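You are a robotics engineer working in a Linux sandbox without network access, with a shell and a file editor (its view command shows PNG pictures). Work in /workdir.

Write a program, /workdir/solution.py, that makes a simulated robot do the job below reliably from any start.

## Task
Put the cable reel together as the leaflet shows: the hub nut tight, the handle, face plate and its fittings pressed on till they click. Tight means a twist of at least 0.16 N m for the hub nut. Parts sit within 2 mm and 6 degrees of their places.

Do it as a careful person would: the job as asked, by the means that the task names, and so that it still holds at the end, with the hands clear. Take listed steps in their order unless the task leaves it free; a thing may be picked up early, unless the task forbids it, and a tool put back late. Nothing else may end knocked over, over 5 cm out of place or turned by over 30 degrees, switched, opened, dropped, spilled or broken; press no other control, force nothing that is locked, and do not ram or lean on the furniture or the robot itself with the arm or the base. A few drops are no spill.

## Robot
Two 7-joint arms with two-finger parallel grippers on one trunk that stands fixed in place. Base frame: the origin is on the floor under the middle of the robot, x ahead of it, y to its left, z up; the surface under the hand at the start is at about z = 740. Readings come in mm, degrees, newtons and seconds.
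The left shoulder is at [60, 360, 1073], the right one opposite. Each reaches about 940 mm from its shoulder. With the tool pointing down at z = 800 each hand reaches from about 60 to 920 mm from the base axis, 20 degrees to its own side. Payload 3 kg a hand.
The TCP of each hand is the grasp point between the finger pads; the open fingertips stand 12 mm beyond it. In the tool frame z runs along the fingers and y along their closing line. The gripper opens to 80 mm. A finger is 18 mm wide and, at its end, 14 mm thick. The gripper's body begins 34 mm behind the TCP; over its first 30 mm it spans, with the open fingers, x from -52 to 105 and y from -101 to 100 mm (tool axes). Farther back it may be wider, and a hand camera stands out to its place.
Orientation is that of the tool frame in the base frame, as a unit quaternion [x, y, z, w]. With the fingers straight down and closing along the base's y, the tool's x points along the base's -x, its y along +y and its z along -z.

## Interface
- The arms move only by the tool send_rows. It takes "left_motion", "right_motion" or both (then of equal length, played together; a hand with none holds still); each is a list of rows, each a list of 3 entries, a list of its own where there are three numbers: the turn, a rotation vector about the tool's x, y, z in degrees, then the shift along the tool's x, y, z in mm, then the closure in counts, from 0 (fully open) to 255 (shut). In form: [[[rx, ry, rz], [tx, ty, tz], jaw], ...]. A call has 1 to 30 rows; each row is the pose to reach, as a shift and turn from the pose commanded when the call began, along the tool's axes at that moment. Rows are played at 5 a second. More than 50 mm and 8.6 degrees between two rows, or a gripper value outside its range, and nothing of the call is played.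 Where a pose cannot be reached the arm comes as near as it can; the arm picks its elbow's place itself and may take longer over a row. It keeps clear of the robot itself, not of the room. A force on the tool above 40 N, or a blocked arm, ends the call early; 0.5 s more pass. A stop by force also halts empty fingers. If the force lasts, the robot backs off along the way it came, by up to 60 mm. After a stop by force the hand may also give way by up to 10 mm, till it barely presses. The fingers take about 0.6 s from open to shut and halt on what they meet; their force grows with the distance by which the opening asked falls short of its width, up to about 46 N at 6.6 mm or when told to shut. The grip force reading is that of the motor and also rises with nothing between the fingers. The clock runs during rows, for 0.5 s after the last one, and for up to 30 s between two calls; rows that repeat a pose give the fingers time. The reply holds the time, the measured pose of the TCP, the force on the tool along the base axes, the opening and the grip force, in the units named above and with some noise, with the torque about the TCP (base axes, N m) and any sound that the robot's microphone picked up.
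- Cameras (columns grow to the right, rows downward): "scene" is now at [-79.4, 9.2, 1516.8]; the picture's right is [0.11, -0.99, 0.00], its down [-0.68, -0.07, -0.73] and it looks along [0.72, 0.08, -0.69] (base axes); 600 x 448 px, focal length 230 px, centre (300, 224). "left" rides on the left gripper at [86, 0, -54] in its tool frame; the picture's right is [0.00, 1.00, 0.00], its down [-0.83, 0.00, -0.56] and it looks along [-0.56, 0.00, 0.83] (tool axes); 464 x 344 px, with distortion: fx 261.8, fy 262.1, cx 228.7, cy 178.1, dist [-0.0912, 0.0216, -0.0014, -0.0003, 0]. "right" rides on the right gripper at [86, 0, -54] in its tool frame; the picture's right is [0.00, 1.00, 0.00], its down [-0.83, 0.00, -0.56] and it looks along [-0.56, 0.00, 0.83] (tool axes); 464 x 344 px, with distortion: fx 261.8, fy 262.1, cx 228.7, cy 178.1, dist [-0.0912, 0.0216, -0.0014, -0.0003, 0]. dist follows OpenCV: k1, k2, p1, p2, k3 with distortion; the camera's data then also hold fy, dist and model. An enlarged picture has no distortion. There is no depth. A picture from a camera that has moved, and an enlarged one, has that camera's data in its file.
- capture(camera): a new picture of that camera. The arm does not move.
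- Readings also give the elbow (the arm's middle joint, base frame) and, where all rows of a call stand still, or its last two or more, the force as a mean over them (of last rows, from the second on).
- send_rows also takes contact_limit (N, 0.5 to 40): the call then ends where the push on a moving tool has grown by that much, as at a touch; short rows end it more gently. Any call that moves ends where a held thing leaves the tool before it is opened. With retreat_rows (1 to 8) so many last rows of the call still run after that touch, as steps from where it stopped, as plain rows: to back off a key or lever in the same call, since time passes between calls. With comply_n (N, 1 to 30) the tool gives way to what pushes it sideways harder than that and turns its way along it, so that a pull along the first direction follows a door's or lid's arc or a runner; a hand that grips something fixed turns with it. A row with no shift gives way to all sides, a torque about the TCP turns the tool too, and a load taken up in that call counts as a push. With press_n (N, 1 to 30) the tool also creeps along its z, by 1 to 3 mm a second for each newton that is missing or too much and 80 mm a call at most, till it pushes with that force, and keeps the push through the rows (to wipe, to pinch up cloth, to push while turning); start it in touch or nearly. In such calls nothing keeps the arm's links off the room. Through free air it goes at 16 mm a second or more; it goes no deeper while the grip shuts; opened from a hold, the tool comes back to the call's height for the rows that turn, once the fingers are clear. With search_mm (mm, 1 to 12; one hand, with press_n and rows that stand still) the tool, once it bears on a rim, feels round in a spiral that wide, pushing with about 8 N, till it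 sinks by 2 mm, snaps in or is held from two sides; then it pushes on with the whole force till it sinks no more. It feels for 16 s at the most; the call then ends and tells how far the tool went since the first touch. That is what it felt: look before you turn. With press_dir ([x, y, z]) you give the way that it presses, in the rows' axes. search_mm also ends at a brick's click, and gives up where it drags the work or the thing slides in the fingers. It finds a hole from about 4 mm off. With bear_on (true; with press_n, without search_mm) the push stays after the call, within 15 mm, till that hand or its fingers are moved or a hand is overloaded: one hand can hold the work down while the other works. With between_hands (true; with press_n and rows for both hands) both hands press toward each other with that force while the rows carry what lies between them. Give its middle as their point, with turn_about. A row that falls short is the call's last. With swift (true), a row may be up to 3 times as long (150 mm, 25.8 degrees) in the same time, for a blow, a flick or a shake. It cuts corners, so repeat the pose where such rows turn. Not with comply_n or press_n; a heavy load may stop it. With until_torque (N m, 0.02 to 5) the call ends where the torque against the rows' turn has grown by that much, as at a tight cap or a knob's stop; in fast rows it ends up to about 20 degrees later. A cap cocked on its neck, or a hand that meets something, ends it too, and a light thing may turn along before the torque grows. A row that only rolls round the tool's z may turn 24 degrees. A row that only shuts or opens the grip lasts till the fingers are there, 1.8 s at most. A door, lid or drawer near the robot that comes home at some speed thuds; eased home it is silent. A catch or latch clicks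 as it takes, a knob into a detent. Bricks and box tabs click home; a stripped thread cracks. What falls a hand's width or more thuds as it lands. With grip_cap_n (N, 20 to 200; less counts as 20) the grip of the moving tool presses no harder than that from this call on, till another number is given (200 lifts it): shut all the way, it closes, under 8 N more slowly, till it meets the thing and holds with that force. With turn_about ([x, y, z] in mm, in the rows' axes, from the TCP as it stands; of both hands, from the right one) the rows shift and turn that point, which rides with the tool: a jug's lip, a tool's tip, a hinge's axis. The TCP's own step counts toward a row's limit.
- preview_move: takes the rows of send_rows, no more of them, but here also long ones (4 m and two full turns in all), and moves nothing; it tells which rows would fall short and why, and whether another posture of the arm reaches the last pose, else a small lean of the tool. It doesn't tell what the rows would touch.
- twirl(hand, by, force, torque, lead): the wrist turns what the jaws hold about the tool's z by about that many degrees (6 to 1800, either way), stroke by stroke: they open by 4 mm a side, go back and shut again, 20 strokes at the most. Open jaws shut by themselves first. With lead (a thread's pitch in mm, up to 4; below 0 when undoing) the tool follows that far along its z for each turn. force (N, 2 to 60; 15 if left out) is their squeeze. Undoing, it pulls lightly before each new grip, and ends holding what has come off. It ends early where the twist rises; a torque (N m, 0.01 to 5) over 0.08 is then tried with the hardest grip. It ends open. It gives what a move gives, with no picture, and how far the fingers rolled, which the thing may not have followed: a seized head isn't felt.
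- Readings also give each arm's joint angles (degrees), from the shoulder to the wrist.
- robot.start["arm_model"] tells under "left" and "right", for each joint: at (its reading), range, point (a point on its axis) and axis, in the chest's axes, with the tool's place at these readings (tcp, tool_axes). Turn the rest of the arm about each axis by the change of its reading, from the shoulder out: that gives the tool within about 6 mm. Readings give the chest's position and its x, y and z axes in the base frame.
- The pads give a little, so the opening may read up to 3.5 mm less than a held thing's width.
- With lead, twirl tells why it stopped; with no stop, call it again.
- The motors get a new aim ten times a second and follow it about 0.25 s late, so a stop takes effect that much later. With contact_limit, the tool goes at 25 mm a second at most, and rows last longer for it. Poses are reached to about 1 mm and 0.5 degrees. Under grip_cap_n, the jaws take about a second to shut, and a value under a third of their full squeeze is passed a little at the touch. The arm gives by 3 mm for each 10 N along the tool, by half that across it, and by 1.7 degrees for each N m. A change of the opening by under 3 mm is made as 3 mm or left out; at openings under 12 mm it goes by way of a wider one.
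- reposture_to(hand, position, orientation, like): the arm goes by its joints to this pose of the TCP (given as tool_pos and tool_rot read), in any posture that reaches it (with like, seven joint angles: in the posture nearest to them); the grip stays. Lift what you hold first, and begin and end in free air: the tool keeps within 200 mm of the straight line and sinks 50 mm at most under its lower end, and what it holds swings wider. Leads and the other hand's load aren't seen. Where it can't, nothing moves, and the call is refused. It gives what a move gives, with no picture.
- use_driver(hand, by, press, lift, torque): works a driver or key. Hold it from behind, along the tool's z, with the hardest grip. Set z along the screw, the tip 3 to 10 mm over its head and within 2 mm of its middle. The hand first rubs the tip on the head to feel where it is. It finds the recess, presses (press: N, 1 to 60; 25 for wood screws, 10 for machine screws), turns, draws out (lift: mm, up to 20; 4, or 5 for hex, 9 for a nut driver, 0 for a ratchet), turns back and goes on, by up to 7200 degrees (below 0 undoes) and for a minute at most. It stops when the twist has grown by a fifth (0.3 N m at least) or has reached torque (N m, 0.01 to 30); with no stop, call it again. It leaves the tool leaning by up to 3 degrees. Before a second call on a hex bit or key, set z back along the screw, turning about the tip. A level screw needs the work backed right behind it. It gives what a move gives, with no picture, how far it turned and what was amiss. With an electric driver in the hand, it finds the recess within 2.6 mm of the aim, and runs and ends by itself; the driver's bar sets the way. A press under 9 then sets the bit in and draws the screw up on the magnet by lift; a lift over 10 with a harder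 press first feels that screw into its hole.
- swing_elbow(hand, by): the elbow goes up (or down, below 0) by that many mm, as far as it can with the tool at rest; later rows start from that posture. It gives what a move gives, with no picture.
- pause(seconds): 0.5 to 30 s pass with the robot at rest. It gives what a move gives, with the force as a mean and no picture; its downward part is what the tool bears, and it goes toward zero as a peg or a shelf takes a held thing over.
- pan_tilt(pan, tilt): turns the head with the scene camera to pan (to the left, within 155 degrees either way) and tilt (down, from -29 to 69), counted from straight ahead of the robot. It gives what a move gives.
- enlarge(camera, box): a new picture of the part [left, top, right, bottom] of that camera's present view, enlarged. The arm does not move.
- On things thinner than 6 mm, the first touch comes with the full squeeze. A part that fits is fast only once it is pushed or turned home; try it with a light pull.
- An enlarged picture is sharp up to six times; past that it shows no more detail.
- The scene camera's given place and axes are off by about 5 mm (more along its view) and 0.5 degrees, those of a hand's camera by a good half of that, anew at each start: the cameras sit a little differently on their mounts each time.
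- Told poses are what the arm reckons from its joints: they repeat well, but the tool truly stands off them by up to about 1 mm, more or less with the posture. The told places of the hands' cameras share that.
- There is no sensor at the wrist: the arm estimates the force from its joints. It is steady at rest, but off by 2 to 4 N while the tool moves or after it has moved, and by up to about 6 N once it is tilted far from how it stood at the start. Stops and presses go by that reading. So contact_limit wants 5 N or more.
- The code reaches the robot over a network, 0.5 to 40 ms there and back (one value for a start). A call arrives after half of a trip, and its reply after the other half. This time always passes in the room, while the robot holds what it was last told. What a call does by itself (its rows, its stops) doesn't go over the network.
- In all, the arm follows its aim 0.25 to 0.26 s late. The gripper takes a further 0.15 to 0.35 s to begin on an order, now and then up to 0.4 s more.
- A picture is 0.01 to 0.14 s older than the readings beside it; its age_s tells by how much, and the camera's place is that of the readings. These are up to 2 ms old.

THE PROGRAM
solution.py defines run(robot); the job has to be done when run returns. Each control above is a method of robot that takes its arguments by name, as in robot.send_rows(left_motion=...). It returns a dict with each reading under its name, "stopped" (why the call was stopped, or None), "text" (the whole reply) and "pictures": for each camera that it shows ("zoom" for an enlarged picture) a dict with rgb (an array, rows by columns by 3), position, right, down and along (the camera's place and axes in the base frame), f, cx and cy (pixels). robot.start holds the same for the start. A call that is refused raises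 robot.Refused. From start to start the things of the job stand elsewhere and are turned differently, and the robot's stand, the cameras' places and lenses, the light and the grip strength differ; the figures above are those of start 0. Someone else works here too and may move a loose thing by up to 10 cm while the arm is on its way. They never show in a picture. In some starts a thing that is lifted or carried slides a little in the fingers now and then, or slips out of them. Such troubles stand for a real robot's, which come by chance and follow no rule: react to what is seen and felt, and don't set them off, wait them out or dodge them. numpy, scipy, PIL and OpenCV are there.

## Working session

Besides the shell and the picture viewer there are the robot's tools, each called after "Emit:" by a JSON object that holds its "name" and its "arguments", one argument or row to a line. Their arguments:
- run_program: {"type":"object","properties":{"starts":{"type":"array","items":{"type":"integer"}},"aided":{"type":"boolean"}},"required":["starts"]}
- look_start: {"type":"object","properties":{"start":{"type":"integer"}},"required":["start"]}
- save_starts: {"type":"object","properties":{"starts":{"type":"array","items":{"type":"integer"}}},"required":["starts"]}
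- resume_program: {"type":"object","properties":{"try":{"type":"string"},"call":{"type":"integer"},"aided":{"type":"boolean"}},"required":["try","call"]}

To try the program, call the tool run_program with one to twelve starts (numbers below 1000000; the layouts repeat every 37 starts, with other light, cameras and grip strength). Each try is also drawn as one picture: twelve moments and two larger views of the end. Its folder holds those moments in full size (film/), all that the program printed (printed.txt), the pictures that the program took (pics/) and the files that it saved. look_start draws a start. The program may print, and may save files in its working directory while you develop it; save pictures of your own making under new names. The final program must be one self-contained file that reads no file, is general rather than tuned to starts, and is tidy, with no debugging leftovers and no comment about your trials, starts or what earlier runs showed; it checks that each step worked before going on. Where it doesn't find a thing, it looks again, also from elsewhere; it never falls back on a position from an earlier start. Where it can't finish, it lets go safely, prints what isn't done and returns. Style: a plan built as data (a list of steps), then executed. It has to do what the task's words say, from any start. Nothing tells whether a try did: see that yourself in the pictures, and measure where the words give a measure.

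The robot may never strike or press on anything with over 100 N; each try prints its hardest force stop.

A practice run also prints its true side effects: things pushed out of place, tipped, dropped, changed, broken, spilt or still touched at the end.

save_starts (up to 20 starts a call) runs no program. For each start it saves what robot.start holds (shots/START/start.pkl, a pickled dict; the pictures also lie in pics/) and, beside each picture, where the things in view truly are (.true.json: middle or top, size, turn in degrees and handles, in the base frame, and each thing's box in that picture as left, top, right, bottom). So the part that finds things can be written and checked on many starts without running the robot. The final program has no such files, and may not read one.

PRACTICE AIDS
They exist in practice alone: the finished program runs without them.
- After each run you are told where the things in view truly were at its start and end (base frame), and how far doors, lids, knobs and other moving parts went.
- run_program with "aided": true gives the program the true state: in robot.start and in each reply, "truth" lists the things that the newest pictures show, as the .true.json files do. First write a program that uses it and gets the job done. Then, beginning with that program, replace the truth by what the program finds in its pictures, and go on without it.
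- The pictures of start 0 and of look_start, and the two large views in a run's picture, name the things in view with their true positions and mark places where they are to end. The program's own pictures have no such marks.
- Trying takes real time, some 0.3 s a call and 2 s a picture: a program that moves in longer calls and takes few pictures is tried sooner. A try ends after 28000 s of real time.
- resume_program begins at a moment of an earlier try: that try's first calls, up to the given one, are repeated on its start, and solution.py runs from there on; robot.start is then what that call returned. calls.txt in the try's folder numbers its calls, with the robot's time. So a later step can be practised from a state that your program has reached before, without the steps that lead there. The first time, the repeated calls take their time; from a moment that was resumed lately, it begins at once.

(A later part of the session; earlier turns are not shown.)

```bash
cd /workdir; awk '/STEP fit the socket/{f=1} f' runs/030_start39/dev.log | cut -c1-215 | sed 's/the force on the tool passed its limit at/LIMIT/; s/(the readings are from after the stop)//' | head -75
```

```text
[385 t709] STEP fit the socket module cpu 65
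[385 t709]  take socket module left price 4.4 last True width 58.9 lean 10 10 [592.4 128.6 761.6] [733.9  99.6 806.4]
[389 t719]   see socket module  0.72/353 [ 1.  -0.8 -0. ] [ 0.1 -0.2  0.4] v047
[392 t725]   grip 57.8 [0.5 1.1 3.9]
[398 t734]   see socket module held 0.63/307 [ 0.  -1.  -0.1] [ 0.2  0.2 -0.1] v048
[400 t735]   see face plate  0.68/641 [ 0.5 -1.6  0. ] [-0.  -0.1  0.2] v049
[405 t742]   release socket module [-0.4  0.5  9.9] [-0.1  1.8  5.5]
[410 t748]   see socket module  0.77/317 [0.3 0.4 0.8] [ 0.  -0.   0.2] v050
[412 t754]     send_rows l {'contact_limit': 6} stopped in row 6 (left hand): TOUCH  [734.9  97.8 844.2] F [1.  0.3 2.9] Mz 0.02 gap 27.7
[413 t756]     send_rows l {'press_n': 18}   [735.2  97.4 843.9] F [-0.7  1.3 17.7] Mz 0.05 gap 27.7
[414 t758]     send_rows l {'press_n': 30}  ['heard: snap'] [734.9  97.6 843.1] F [-0.2  0.7 29. ] Mz 0.11 gap 27.7
[416 t761] STEP fit the reset cap cpu 67
[416 t761]  take reset cap left price 0.9 last True width 16.0 lean 10 10 [686.1 -71.8 755. ] [785.8  78.6 814.6]
[420 t766]   see reset cap  0.76/171 [ 0.4 -1.  -0.3] [-0. -0. -3.] v051
[423 t771]   grip 14.9 [-0.4  0.7  2.4]
[428 t778]   see reset cap held 0.81/105 [ 0.7 -0.2  0. ] [-0.5  0.1  0. ] v052
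[430 t779]   see face plate  0.68/652 [-0.4  0.9  0.1] [ 0.1  0.  -0.9] v053
[436 t788]     send_rows l {'press_n': 18}   [785.5  78.2 829.6] F [ 0.5  2.1 17.4] Mz 0.02 gap 14.9
[437 t789]     send_rows l {'press_n': 30}   [785.5  77.8 829.2] F [-0.3  2.6 29.4] Mz -0.01 gap 14.9
[438 t791]   release reset cap [-50.3  22.   18.4] [1.4 0.7 5.4]
[443 t796]   see reset cap  0.50/172 [0.  0.1 1.4] [ 0.1  0.  -0. ] v054
[446 t801]     send_rows l {'contact_limit': 6} stopped in row 6 (left hand): TOUCH  [784.5  79.  839.3] F [1.2 2.1 3.5] Mz 0.03 gap 0.0
[447 t802]     send_rows l {'press_n': 18}   [784.2  78.8 838.1] F [ 1.4  0.8 16.5] Mz 0.0 gap 0.0
[448 t804]     send_rows l {'press_n': 30}   [784.3  78.7 837.8] F [ 1.3  1.1 29.1] Mz 0.0 gap 0.0
[449 t805]     send_rows l  stopped in row 3 (left hand): LIMIT 40 N   [785.8  78.9 839.1] F [-3.6  3.1 12.1] Mz -0.1 gap 5.9
[450 t807]     send_rows l {'press_n': 18}   [784.3  79.  837.8] F [-0.8  0.7 17.5] Mz -0.05 gap 0.3
[451 t809]     send_rows l {'press_n': 30}   [784.3  79.  837.6] F [-0.2  1.1 29.4] Mz -0.05 gap 0.3
[452 t810]     send_rows l  stopped in row 2 (left hand): LIMIT 46 N   [785.6  79.1 839.2] F [0.2 0.1 9.3] Mz 0.1 gap 0.0
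[453 t811]     send_rows l {'press_n': 18}   [785.   79.  838.1] F [-0.3 -0.2 18.2] Mz 0.2 gap 0.0
[454 t813]     send_rows l {'press_n': 30}   [784.8  79.2 837.9] F [ 2.  -0.2 29.3] Mz 0.13 gap 0.0
[455 t814]     send_rows l  stopped in row 2 (left hand): LIMIT 49 N   [786.4  78.9 839.3] F [-0.6  0.6  8.3] Mz 0.05 gap 0.0
[459 t822]     send_rows l {'contact_limit': 6} stopped in row 6 (left hand): TOUCH  [734.3  98.4 843.1] F [-0.4  1.4  3. ] Mz -0.06 gap 28.1
[460 t823]     send_rows l {'press_n': 18}   [734.4  98.5 842.8] F [-2.4  2.3 18.8] Mz -0.11 gap 28.1
[461 t825]     send_rows l {'press_n': 30}   [734.4  98.2 842.8] F [-1.2  1.7 29.5] Mz -0.13 gap 28.1
[462 t826]     send_rows l  stopped in row 3 (left hand): LIMIT 41 N   [736.   98.3 843.2] F [-0.5  0.6  7.7] Mz -0.03 gap 28.1
[463 t828]     send_rows l {'press_n': 18}   [736.1  98.4 843.1] F [ 0.   1.1 16.6] Mz 0.01 gap 28.1
[464 t830]     send_rows l {'press_n': 30}   [736.2  98.2 843. ] F [-0.5  1.1 28.7] Mz -0.04 gap 28.1
[465 t830]     send_rows l  stopped in row 2 (left hand): LIMIT 46 N   [737.7  98.2 843. ] F [-1.8  1.1  8. ] Mz -0.01 gap 28.1
[466 t832]     send_rows l {'press_n': 18}   [737.7  98.3 842.9] F [-2.   1.7 17.5] Mz -0.02 gap 28.1
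[467 t834]     send_rows l {'press_n': 30}   [737.8  98.1 842.8] F [-2.1  1.3 29. ] Mz 0.09 gap 28.1
[468 t835]     send_rows l  stopped in row 2 (left hand): LIMIT 57 N   [740.1  97.6 843. ] F [-0.7 -0.7 15.2] Mz 0.14 gap 28.1
fit the reset cap: the face plate is out of reach for pressing
[475 t847]   see face plate  0.73/1232 [ 3.  -0.3  0.4] [-0.1 -0.2  0.8] v055
[478 t851]   see reset cap  0.76/143 [ 0.  -0.1  1. ] [-0.6  0.2 -0. ] v056
[481 t856]     send_rows l {'contact_limit': 6} stopped in row 6 (left hand): TOUCH  [787.7  79.7 839.6] F [0.2 1.3 4.6] Mz -0.07 gap 0.0
[482 t858]     send_rows l {'press_n': 18}   [787.4  79.5 838. ] F [-1.7  1.2 16.7] Mz 0.03 gap 0.0
[483 t860]     send_rows l {'press_n': 30}   [787.5  79.7 837.6] F [ 0.5  1.2 29.8] Mz 0.01 gap 0.0
[485 t861]     send_rows l {'press_n': 18} stopped in row 1 (left hand): LIMIT 40 N   [788.8  79.8 839.6] F [-0.7  2.1  6.6] Mz -0.13 gap 0.0
[486 t863]     send_rows l {'press_n': 30}   [787.8  80.4 837.7] F [-1.6  2.  28.3] Mz -0.09 gap 0.0
[487 t864]     send_rows l  stopped in row 2 (left hand): LIMIT 47 N   [789.7  80.5 839.2] F [-2.6  1.1 10.4] Mz 0.15 gap 0.0
[488 t866]     send_rows l {'press_n': 18}   [789.4  80.9 838.2] F [-1.1  1.1 17.3] Mz 0.11 gap 0.0
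[489 t867]     send_rows l {'press_n': 30}   [789.8  81.  837.8] F [-1.4  0.9 28.2] Mz 0.02 gap 0.0
[490 t868]     send_rows l  stopped in row 2 (left hand): LIMIT 56 N  ['heard: snap'] [791.9  81.3 838.2] F [ 0.5  0.  11.7] Mz -0.02 gap 0.0
[492 t872] STEP fit the pilot lens cpu 70
[492 t872]  take pilot lens right price 1.9 last True width 16.0 lean 0 0 [ 660.7 -261.5  755. ] [687.8  74.  814.9]
[498 t883]   see pilot lens  0.81/171 [ 0.6 -0.5  0. ] [ 0. -0.  0.] v057
[503 t890]   grip 14.9 [ 1.3  1.  -0.1]
[508 t896]   see pilot lens held 0.80/106 [-0.1 -0.   0.1] [-0.1  0.3  0. ] v058
[510 t898]   see face plate  0.69/779 [-1.2  0.5 -0.4] [ 0.1  0.2 -0.1] v059
[515 t905]     send_rows r {'contact_limit': 6} stopped in row 4 (right hand): TOUCH  [686.4  74.4 832.1] F [1.6 1.  0.8] Mz 0.09 gap 14.9
[516 t906]     send_rows r {'press_n': 10}   [685.8  74.3 827.7] F [-0.5 -0.8  8.6] Mz 0.16 gap 14.9
[518 t910]     send_rows r {'press_n': 18}   [685.6  74.  827.6] F [ 1.5  2.  18.3] Mz 0.15 gap 14.9
[519 t911]     send_rows r {'press_n': 30}  ['heard: snap'] [685.5  74.3 826.4] F [ 2.1  3.4 28.6] Mz 0.14 gap 14.9
[520 t913]   release pilot lens [51.9 22.7 16.4] [3.5 4.2 5. ]
[525 t919]   see pilot lens  0.87/172 [-1.3  0.2  0.5] [-0.1  0.2  0. ] v060
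[525 t919] STEP fit the winding peg cpu 72
[532 t932]   search winding peg things 0s 0.00 [ 0.  0. 12.] tilt 0 head 0 yaw 0 ['v061', 'v062']
[532 t932]   inspected winding peg False [ 590.9 -229.6  756.5] [ 590.9 -229.6  756.5] tilt 90
[542 t941]   search winding peg  0s 0.82 [ 634.5 -202.1  756.3] tilt 90 head 180 yaw -1 []
[549 t950]   search winding peg things 0s 0.83 [ 635.5 -202.2  756.3] tilt 90 head -0 yaw -92 ['v064', 'v065']
[549 t950]   inspected winding peg True [ 634.5 -202.1  756.3] [ 635.5 -202.2  756.5] tilt 90
[549 t950]  take winding peg right price 9.7 last False width 14.0 lean 30 50 [ 635.5 -202.2  756.5] [ 612.9 -150.3  751.5]
[553 t960]   see winding peg  0.82/184 [ 0.2  0.1 -0.5] [-0.  -0.  -0.1] v066
[558 t967]   grip 12.5 [ 1.2  2.  -0.1]
[565 t980]   see winding peg held 0.96/105 [-0.1 -0.  -0.2] [-0.1 -0.  -0. ] v067
```

```bash
cd /workdir && grep -n "slipped" -B10 -A42 runs/030_start81/dev.log | cut -c1-185
```

```text
183-[524 t957]     send_rows r {'press_n': 18}  ['heard: snap'] [634.6 126.  832.8] F [-0.5 -1.9 16.4] Mz 0.12 gap 12.9
184-[525 t959]   release winding peg [-0.3 74.2 17.1] [2.1 1.4 3.7]
185-[530 t965]   see winding peg  0.81/184 [0.5 0.5 0.7] [-0.7 -0.2 -0. ] v072
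186-[530 t965] STEP fit the winding peg cpu 87
187-[537 t977]   search winding peg things 0s 0.81 [ 590.8 -305.6  755.9] tilt 90 head -76 yaw 13 ['v073', 'v074']
188-[537 t977]   inspected winding peg True [ 586.6 -304.7  756.5] [ 590.8 -305.6  755.9] tilt 90
189-[537 t977]  take winding peg right price 9.3 last False width 14.0 lean 50 30 [ 590.8 -305.6  755.9] [556.3  -0.6 751.5]
190-[543 t990]   see winding peg  0.88/167 [-0.5  0.6  0.5] [0.2 0.1 0. ] v075
191-[549 t999]   grip 12.6 [3.4 0.  2.8]
192-[552 t1004]     send_rows r  stopped in row 10 (right hand): the held thing left the tool  [ 581.5 -219.9  800.7] F [2.2 0.6 1.8] Mz 0.13 gap 0.0
193:fit the winding peg: the winding peg slipped out of the fingers
194-[558 t1016]   see face plate  0.79/1523 [-0.2 -0.2 -0.4] [-0.1 -0.1  0.4] v076
195-[566 t1022]   search winding peg  0s 0.76 [ 592.9 -231.1  756.4] tilt 90 head -50 yaw 132 []
196-[573 t1033]   search winding peg things 0s 0.82 [ 593.8 -230.9  755.3] tilt 91 head -51 yaw 31 ['v078', 'v079']
197-[573 t1033]   inspected winding peg True [ 592.9 -231.1  756.4] [ 593.8 -230.9  756.5] tilt 90
198-[573 t1033]  take winding peg right price 9.3 last False width 14.0 lean 50 30 [ 593.8 -230.9  756.5] [556.3  -0.6 751.5]
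199-[577 t1043]   see winding peg  0.89/168 [-0.2  0.4 -0.1] [ 0.   0.  -0.5] v080
200-[580 t1048]   grip 12.9 [ 1.3 -0.1  3.5]
201-[587 t1060]   see winding peg held 0.96/76 [ 0.2 -0.4  0.5] [ 0.2 -0.4  0.1] v081
202-[588 t1062]   release winding peg [555.6   1.1 762.5] [ 0.8 -0.2  1.3]
203-[590 t1065]  take winding peg left price 1.5 last True width 14.0 lean 0 0 [555.6   1.1 761.5] [664.  250.2 813.8]
204-[597 t1081]   see winding peg  0.84/185 [-1.  -1.8 -0.1] [-0.   0.  -2.4] v082
205-[601 t1086]   grip 12.9 [-1.1 -2.7 -2.2]
206-[606 t1093]   see winding peg held 0.84/113 [-0.2 -0.  -1.8] [0.7 0.2 0. ] v083
207-[608 t1094]   see face plate  0.83/877 [-0.4 -0.4  0.3] [-0.1 -0.2 -0.3] v084
208-[613 t1102]     send_rows l {'contact_limit': 6} stopped in row 5 (left hand): TOUCH  [664.7 249.6 840.9] F [-1.1 -1.2 -2.3] Mz 0.05 gap 12.9
209-[614 t1104]     send_rows l {'press_n': 18}  ['heard: snap'] [665.3 249.7 834.8] F [-3.   0.6 17.5] Mz 0.01 gap 12.9
210-[615 t1106]   release winding peg [-63.8 -37.3  16.7] [-1.  -0.9  3.8]
211-[620 t1112]   see winding peg  0.88/184 [-0.9 -0.2  0.9] [ 0.7  0.  -0. ] v085
212-[620 t1112] STEP fit the winding peg cpu 100
213-[620 t1112]  take winding peg left price 81.1 last False width 14.0 lean 10 10 [626.5  21.8 756.5] [616.1 -14.6 757. ]
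214-[624 t1118]   see winding peg  0.85/172 [-1.  -0.5  0. ] [ 0.   0.  -0.1] v086
215-[627 t1123]   grip 12.9 [-0.6 -0.8 -1. ]
216-[631 t1128]   see winding peg held 0.87/101 [0.  0.  0.1] [ 0.1  0.1 -0.1] v087
217-[632 t1130]   release winding peg [606.   -8.8 757. ] [-0.7 -2.5 -2.1]
218-[634 t1133]  take winding peg left price 81.0 last False width 14.0 lean 0 0 [605.9  -8.7 756.5] [616.1 -14.6 757. ]
219-[637 t1136]   see winding peg  0.84/175 [-0.7  0.1 -0.1] [-0. -0.  0.] v088
220-[642 t1143]   grip 12.9 [-0.7 -1.2 -1.4]
221-[646 t1147]   see winding peg held 0.66/104 [ 0.3 -0.2  0. ] [-0.1 -0.1 -0.5] v089
222-[647 t1149]   release winding peg [605.7  -9.  756.7] [ 0.7 -2.4 -2.1]
223-[649 t1152]  take winding peg left price 81.0 last False width 14.0 lean 0 0 [605.7  -9.  756.5] [616.1 -14.6 757. ]
224-[652 t1155]   see winding peg  0.85/175 [-1.7 -3.2 -0.1] [ 0.   0.  -0.1] v090
225-[656 t1161]   grip 12.9 [-0.3 -1.5 -1.3]
226-[660 t1165]   see winding peg held 0.69/104 [ 0.  -0.   0.4] [0.1 0.1 0.2] v091
227-[661 t1167]   release winding peg [605.8  -8.1 756.6] [ 0.1 -1.2 -0.2]
228-[663 t1170]  take winding peg left price 81.0 last False width 14.0 lean 0 0 [605.6  -8.4 756.5] [616.1 -14.6 757. ]
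229-[666 t1173]   see winding peg  0.84/176 [ 0.   0.6 -0.3] [0.  0.  0.1] v092
230-[669 t1179]   grip 12.9 [-0.3 -2.3 -1.5]
231-[673 t1182]   see winding peg held 0.68/103 [ 0.1 -0.1  0.4] [ 0.   0.1 -0.2] v093
232-[674 t1184]   release winding peg [605.7  -8.8 756.4] [-0.2 -2.2 -1.2]
233-[676 t1187]  take winding peg left price 81.0 last False width 14.0 lean 0 0 [605.6  -8.8 756.5] [616.1 -14.6 757. ]
234-[679 t1191]   see winding peg  0.84/175 [-1.2 -1.5 -0.1] [ 0.   0.  -0.2] v094
235-[683 t1197]   grip 12.9 [-0.8 -1.7 -1.6]
```

```bash
cd /workdir; ls; wc -l src/*
```

```text
build.py
dev.py
dims.py
dv.py
e1.py
ed.py
exp
explib.py
inj.py
mont.py
pics
qs.py
runs
shots
sm.sh
solution.py
src
start0
t1.py
t2.py
t3.py
t4.py
t5.py
t6.py
t7.py
t8.py
t9.py
tfind.py
tplan.py
w
   124 src/a_geo.py
   177 src/b_shapes.py
    93 src/c_parts.py
   143 src/d_vision.py
   204 src/e_arm.py
   150 src/f_kinds.py
   149 src/g_world.py
   276 src/h_search.py
   285 src/i_planner.py
    77 src/j_mover.py
   241 src/k_eyes.py
   423 src/l_skills.py
    69 src/m_plan.py
  2411 total
```

```bash
cd /workdir; cat src/i_planner.py
```

```text
# ---------------------------------------------------------------- choosing hands, grasps and ways

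RELAY_PRICE = 6.0       # of putting a part down to take it anew
REEL_RIM = np.array([94 * compass(angle) for angle in range(0, 360, 10)])
REEL_BOW = np.vstack([slab(-53, 53, -147, -147, 0, 0, 12)] + [slab(s * 53, s * 53, -135, -90, 0, 0, 12) for s in SIDES])
REEL_FEET = np.array([(0, 0, 0), (-45, -105, 0), (45, -105, 0)])


def arm_prices(hand, tools):
    """How awkward each tool pose is; infinite where it can't be taken."""
    prices = np.full(len(tools), np.inf)
    live = np.flatnonzero((tools[:, 2, 2] < -0.45) & (abs(tools[:, 2, 1]) < 0.5))
    lean, slant = np.degrees(np.arccos(-tools[live, 2, 2].clip(-1))), abs(tools[live, 2, 1])
    prices[live] = hand.strain(tools[live]) + (lean / 40) ** 2 + (slant > 0.25) * 40 * slant
    return prices


def tool_prices(hand, relief, tools, gaps):
    """How awkward and how crowded each tool pose is."""
    prices = arm_prices(hand, tools)
    for gap in np.unique(gaps):
        for points, limits in ((finger_points(gap), ((1.5, -0.3, np.inf), (3, -0.3, 2.5), (6, -0.3, 0.7))),
                               (BODY_POINTS, ((6, -1.5, np.inf), (9, -5, 1.5)))):
            live = np.flatnonzero(np.isfinite(prices) & (gaps == gap))
            world = spread(tools[live], points)
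            for margin, depth, price in limits:
                prices[live[relief.intrusion(world, margin) > depth]] += price
    return prices


def grasp_prices(hand, relief, kind, poses, wanted=slice(None)):
    """For each of the kind's grasps its price at the best of some equivalent poses of the part, and that pose."""
    grasps, widths, _ = kind.grasps
    prices = np.full((len(poses), len(grasps)), np.inf)
    tools = (poses[:, None] @ grasps[wanted]).reshape(-1, 4, 4)
    gaps = np.tile(opening_for(widths[wanted]), len(poses))
    prices[:, wanted] = tool_prices(hand, relief, tools, gaps).reshape(len(poses), -1)
    return prices.min(0), poses[prices.argmin(0)]


def sighting(point, distance, leans):
    """Tool poses all round, at which the hand's camera looks at a point from a distance."""
    return (np.array([tool_pose(point, yaw, lean) for yaw in range(0, 360, 20) for lean in leans])
            @ shift(*-place(CAMERA_MOUNT, (0, 0, distance))))


def cheapest(prices, count):
    order = np.argsort(prices)[:count]
    return order[np.isfinite(prices[order])]


@dataclass
class Hop:
    """One carry of a part by one hand."""
    price: float
    hand: Hand = None
    grasp: np.ndarray = None    # the tool in the part's frame
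    width: float = 0.0
    start: np.ndarray = None    # poses of the part
    end: np.ndarray = None
    is_last: bool = True


def price_of(hop):
    return hop.price


class Planner:
    def __init__(self, bench, hands):
        self.bench, self.hands = bench, hands

    def route(self, part, goal, favourite=None):
        """The first hop of the best way to bring a part to its goal: straight there, or to a place to take it anew."""
        kind, relief, symmetries = part.kind, self.bench.relief(part), np.array(part.kind.symmetries)
        grasps, widths, holds = kind.grasps
        takes, starts, gives, ends = {}, {}, {}, {}
        for hand in self.hands:
            takes[hand], starts[hand] = grasp_prices(hand, relief, kind, kind.tidied(part.pose) @ symmetries)
            gives[hand], ends[hand] = grasp_prices(hand, relief, kind, goal @ symmetries)
            takes[hand] += 1.5 * (hand is not favourite)
            gives[hand] += kind.fitting_prices

        def hop(hand, prices, poses, is_last):
            k = np.argmin(takes[hand] + prices)
            return Hop(takes[hand][k] + prices[k], hand, grasps[k], widths[k], starts[hand][k], poses[k], is_last)

        best = min((hop(hand, gives[hand], ends[hand], True) for hand in self.hands), key=price_of)
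        easiest_take, easiest_give = (min(prices.min() for prices in table.values()) for table in (takes, gives))
        if best.price < RELAY_PRICE + easiest_take + 1 or not np.isfinite(easiest_take + easiest_give):
            return best
        for rest in self.rests(part, goal, relief, takes, gives):
            onward = min(np.min(grasp_prices(hand, relief, kind, rest @ symmetries, cheapest(gives[hand], 60))[0] + gives[hand])
                         for hand in self.hands)
            onward = RELAY_PRICE + min(onward, 30 + tilt_of(kind.tidied(rest)) / 2)
            for hand, slope in itertools.product(self.hands, kind.slopes(rest)):
                tipped = shift(*kind.solid.middle) @ rot_y(slope) @ shift(*-kind.solid.middle)
                extra = holds + onward + 0.1 * abs(slope)
                prices, poses = grasp_prices(hand, relief, kind, shift(z=0.5 + 0.13 * abs(slope)) @ rest @ symmetries @ tipped,
                                             np.flatnonzero(takes[hand] + extra < best.price))
                best = min(best, hop(hand, prices + extra, poses, False), key=price_of)
        return best

    def aside(self, part):
        """A hop that takes a part to a free place on the board."""
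        for spot in self.spots_near(part, self.hands):
            hop = self.route(part, shift(z=0.5) @ part.kind.at_rest(levelled(part.kind.tidied(part.pose)), spot))
            if np.isfinite(hop.price):
                return hop
        return Hop(np.inf)

    def take_price(self, part, *without):
        """The price of the easiest way to take a part, if some others were away."""
        relief, poses = self.bench.relief(part, *without), part.kind.tidied(part.pose) @ np.array(part.kind.symmetries)
        return min((grasp_prices(hand, relief, part.kind, poses)[0] + part.kind.grasps[2]).min() for hand in self.hands)

    def hindrance(self, part):
        """A loose neighbour that hems a part in and can be taken away, if there is one."""
        def distance(other):
            return norm(other.middle - part.middle) - other.kind.solid.radius

        near = [other for other in self.bench.others(part) if other.root.kind is not REEL_SHELL and distance(other) < 110]
        near.sort(key=lambda other: min(self.take_price(part, other), 50) + distance(other) / 50)
        if self.take_price(part, *near) < self.take_price(part) - 10:
            return next((other for other in near if np.isfinite(self.aside(other).price)), None)
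        return None

    def hems_in(self, shell, pose, parts):
        """Whether the reel, if it stood at a pose, would make one of the parts much harder to take."""
        members, here = self.bench.joined_to(shell), shell.placing
        near = [part for part in parts if norm((part.middle - pose[:3, 3])[:2]) < 210 + part.kind.solid.radius]
        shell.placing = pose
        answer = any(self.take_price(part) > self.take_price(part, *members) + 6 for part in near)
        shell.placing = here
        return answer

    def spots_near(self, part, hands):
        def pricing(spots):
            return np.linalg.norm(spots - part.middle, axis=1) / 100 + np.min([reach_price(hand, spots) for hand in hands], 0)

        return self.spots(part, self.bench.relief(), pricing, 6)

    def spots(self, part, relief, pricing, most):
        """The best few places on the board with room to put a part down."""
        solid = part.kind.solid
        spots = place(self.bench.board, lattice(*(np.arange(-half, half, 10) for half in BOARD_HALF), [0]))
        size = np.linalg.norm((solid.creases[:, :3] - solid.middle)[:, :2 if solid.radius > 40 else 3], axis=1).max()
        room, inside = relief.room(spots) - size, -self.bench.overhang(spots).max(1) - min(size, 40)
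        prices = np.minimum(pricing(spots), 50) + np.exp(2 - room / 25) + np.exp(1 - inside / 15)
        return spots[peaks(np.where((room > 8) & (inside > 10), 100 - prices, 0), spots, 70, most)]

    def rests(self, part, goal, relief, takes, gives):
        """Poses at which a part could be put down on its way."""
        def pricing(spots):
            way = np.linalg.norm(spots - part.middle, axis=1) + np.linalg.norm(spots - goal[:3, 3], axis=1)
            return way / 300 + sum(np.min([prices[hand].min() + reach_price(hand, spots, 660) for hand in self.hands], 0)
                                   for prices in (takes, gives))

        for spot, (stance, period) in itertools.product(self.spots(part, relief, pricing, 4), part.kind.stances):
            for yaw in range(0, 360, 360 if part.kind.is_round and not period else 30):
                yield part.kind.at_rest(rot_z(yaw) @ stance, spot)

    def way_out(self, hand, part):
        """A pose at which the hand can put down the part that it holds."""
        kind, relief, spots = part.kind, self.bench.relief(), self.spots_near(part, [hand])
        up = kind.stance_of(part.pose)[0]
        turns = [rot_z(yaw) @ turn for yaw in range(0, 360, 15) for turn in (swung(up, UP), part.pose)]
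        poses = np.array([kind.at_rest(turn, spot) for spot in spots for turn in turns]).reshape(-1, 4, 4)
        tools = shift(z=1.5) @ poses @ inverse(part.placing)
        prices = tool_prices(hand, relief, tools, np.full(len(tools), opening_for(hand.gap)))
        prices += [kind.stance_of(pose)[1] / 3 + norm(turn_between(part.pose, pose)) / 180 for pose in poses]
        if not np.isfinite(prices).any():
            raise Setback(f"there is no place to put the {kind.name} down")
        return poses[prices.argmin()]

    def clearance(self, hand, start, end, gap):
        """The least height of the tool at which it and its load pass over all things between two poses."""
        points, load = np.vstack([finger_points(gap), BODY_POINTS]), self.bench.held_by(hand)
        if load:
            points = np.vstack([points, place(load.placing, load.kind.solid.skin[:900])])
        path = np.array([moved_to(pose, pose[:3, 3] * (1, 1, 0)) for pose in [start] + hand.line(start, end, 50)])
        return self.bench.relief().intrusion(spread(path, points), 9).max()

    def best_tool(self, tools, gap, without=(), favourite=None):
        """The price, hand and pose of the easiest among some tool poses."""
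        relief, tools = self.bench.relief(*without), np.array(tools)
        prices = np.array([tool_prices(hand, relief, tools, np.full(len(tools), gap)) + 1.5 * (hand is not favourite)
                           for hand in self.hands])
        side, k = np.unravel_index(prices.argmin(), prices.shape)
        return prices[side, k], self.hands[side], tools[k]

    def viewpoints(self, part, point, distance, favourite):
        """A hand, and two tool poses from which it sees a point of a part from different sides, and an end of it."""
        tools = sighting(point, distance, (-15, 0, 15, 30))
        relief, turns, sights = self.bench.relief(part), tools[:, :3, :3], tools[:, :3, :3] @ CAMERA_MOUNT[:3, 2]
        hidden = relief.intrusion(point - sights[:, None] * np.arange(18, distance, 4)[:, None], 6) > 0
        sidelong = abs(sights @ part.pose[:3, 2]) < 0.45
        alike, options = sights @ sights.T > np.cos(np.radians(35)), []
        for hand in self.hands:
            prices = tool_prices(hand, relief, shift(z=-12) @ tools, np.full(len(tools), 60)) + 8 * hidden
            pairs = (np.add.outer(prices, prices) + 12 * alike + 6 * np.outer(sidelong, sidelong)
                     + 0.5 * (3 - np.einsum("aij,bij->ab", turns, turns)))
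            first, second = np.unravel_index(pairs.argmin(), pairs.shape)
            options.append((pairs.min() + 2 * (hand is not favourite), hand, tools[first], tools[second]))
        return min(options, key=lambda option: option[0])

    def better_place(self, shell, work):
        """The member and hop by which to slide the reel to where some work is easier, or None if it should stay.

        work: loose parts, each with its seat in the shell's frame.
        """
        bench, members = self.bench, self.bench.joined_to(shell)
        relief, here = bench.relief(*members), shell.pose
        offsets, yaws = lattice(np.arange(-240, 241, 20), np.arange(-240, 241, 20), [0]), np.arange(-180, 180, 15)
        poses = np.tile([rot_z(yaw) @ moved_to(here, 0) for yaw in yaws], (len(offsets), 1, 1))
        poses[:, :3, 3] = here[:3, 3] + np.repeat(offsets, len(yaws), 0)
        effort = np.add.outer(np.linalg.norm(offsets, axis=1) / 150, abs(yaws) / 120).ravel()
        is_free = relief.room(spread(poses, np.vstack([REEL_RIM, REEL_BOW, REEL_BOW * (1, 1.12, 1)]))).min(1) > 8
        is_borne = (bench.overhang(spread(poses, REEL_FEET)).max(2) < (-55, -5, -5)).all(1)
        prices = np.where(effort == 0, 8.0 * ~is_free + 8.0 * ~is_borne, np.where(is_free & is_borne, 4 + effort, np.inf))
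        poses, effort, prices = (column[np.isfinite(prices)] for column in (poses, effort, prices))
        prices += np.min([reach_price(hand, poses[:, :3, 3]) for hand in self.hands], 0)
        prices += sum(self.work_prices(part, poses @ seat, relief) for part, seat in work)
        for part, _ in work:
            prices += (np.maximum(185 - np.linalg.norm(poses[:, :2, 3] - part.middle[:2], axis=1), 0) / 30) ** 2
        body = np.vstack([REEL_RIM, REEL_BOW if len(members) > 1 else REEL_BOW[REEL_BOW[:, 1] > -115]])
        beside, holds, struck = [part for part, _ in work if not bench.is_on_reel(part)], self.holds_on(members), []
        for k in cheapest(prices, 1500):
            room = relief.room(spread(np.array([slid(here, poses[k], share) for share in np.linspace(0, 1, 20)]), body))
            if room.min() < min(7, room[0].min()) or any(norm(poses[k, :3, 3] - centre) < 1 for centre in struck):
                continue
            member, hop = self.slide(holds, poses[k] @ inverse(here), relief)
            if effort[k] == 0 or hop.price < 14:
                if not self.hems_in(shell, poses[k], beside):
                    return (member, hop) if effort[k] else None
                struck.append(poses[k, :3, 3])
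        return None

    def work_prices(self, part, goals, surroundings):
        """A rough price of bringing a part to each of many goals."""
        kind, relief, symmetries = part.kind, self.bench.relief(part), np.array(part.kind.symmetries)
        (grasps, widths, _), prices = kind.grasps, np.full(len(goals), 60.0)
        for hand in self.hands:
            direct = grasp_prices(hand, relief, kind, kind.tidied(part.pose) @ symmetries)[0] + kind.fitting_prices
            for takes in (direct, RELAY_PRICE + kind.solid.radius / 6 + kind.fitting_prices):
                order = cheapest(takes, 60)
                for k in order[np.sort(np.unique(grasps[order, :3, :3].round(1), axis=0, return_index=True)[1])[:6]]:
                    corners = hand_corners(opening_for(widths[k]))
                    for symmetry in symmetries[:len(ALL_ROUND):6 if kind.is_round else 1]:
                        live = np.flatnonzero(takes[k] < prices)
                        tools = goals[live] @ (symmetry @ grasps[k])
                        offers = takes[k] + arm_prices(hand, tools)
                        better = np.flatnonzero(offers < prices[live])
                        better = better[surroundings.intrusion(spread(tools[better], corners), 8) < -1]
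                        prices[live[better]] = offers[better]
        return prices

    def holds_on(self, members):
        """The parts by which the reel can be slid, each with a hand and the prices of its grasps."""
        return [(member, hand, member.kind.grasps[2] + grasp_prices(hand, self.bench.relief(member), member.kind, member.pose[None])[0])
                for member in members if member.kind in (REEL_SHELL, CARRYING_HANDLE) for hand in self.hands]

    def slide(self, holds, motion, relief):
        """The part by which the reel is best given a motion, and the hop for it."""
        options = []
        for member, hand, takes in holds:
            (grasps, widths, _), start, end = member.kind.grasps, member.pose, motion @ member.pose
            prices = takes + grasp_prices(hand, relief, member.kind, end[None], cheapest(takes, 300))[0]
            rolls = [hand.sign * hand.posture(pose @ grasps)[3] for pose in (start, end)]
            prices[abs(rolls[1] - rolls[0] - heading(motion[:3, 0])) > 90] = np.inf
            k = prices.argmin()
            options.append((member, Hop(prices[k], hand, grasps[k], widths[k], start, end)))
        return min(options, key=lambda option: option[1].price)


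def reach_price(hand, points, easy=690):
    """A rough price of working at the points, from their distance alone."""
    return (np.maximum(np.linalg.norm((points - hand.shoulder)[..., :2], axis=-1) - easy, 0) / 30) ** 2


def slid(start, end, share):
    """A pose on the way between two poses that differ by a level shift and turn."""
    turn = heading((end @ inverse(start))[:3, 0])
    return moved_to(rot_z(share * turn) @ start, start[:3, 3] + share * (end[:3, 3] - start[:3, 3]))
```

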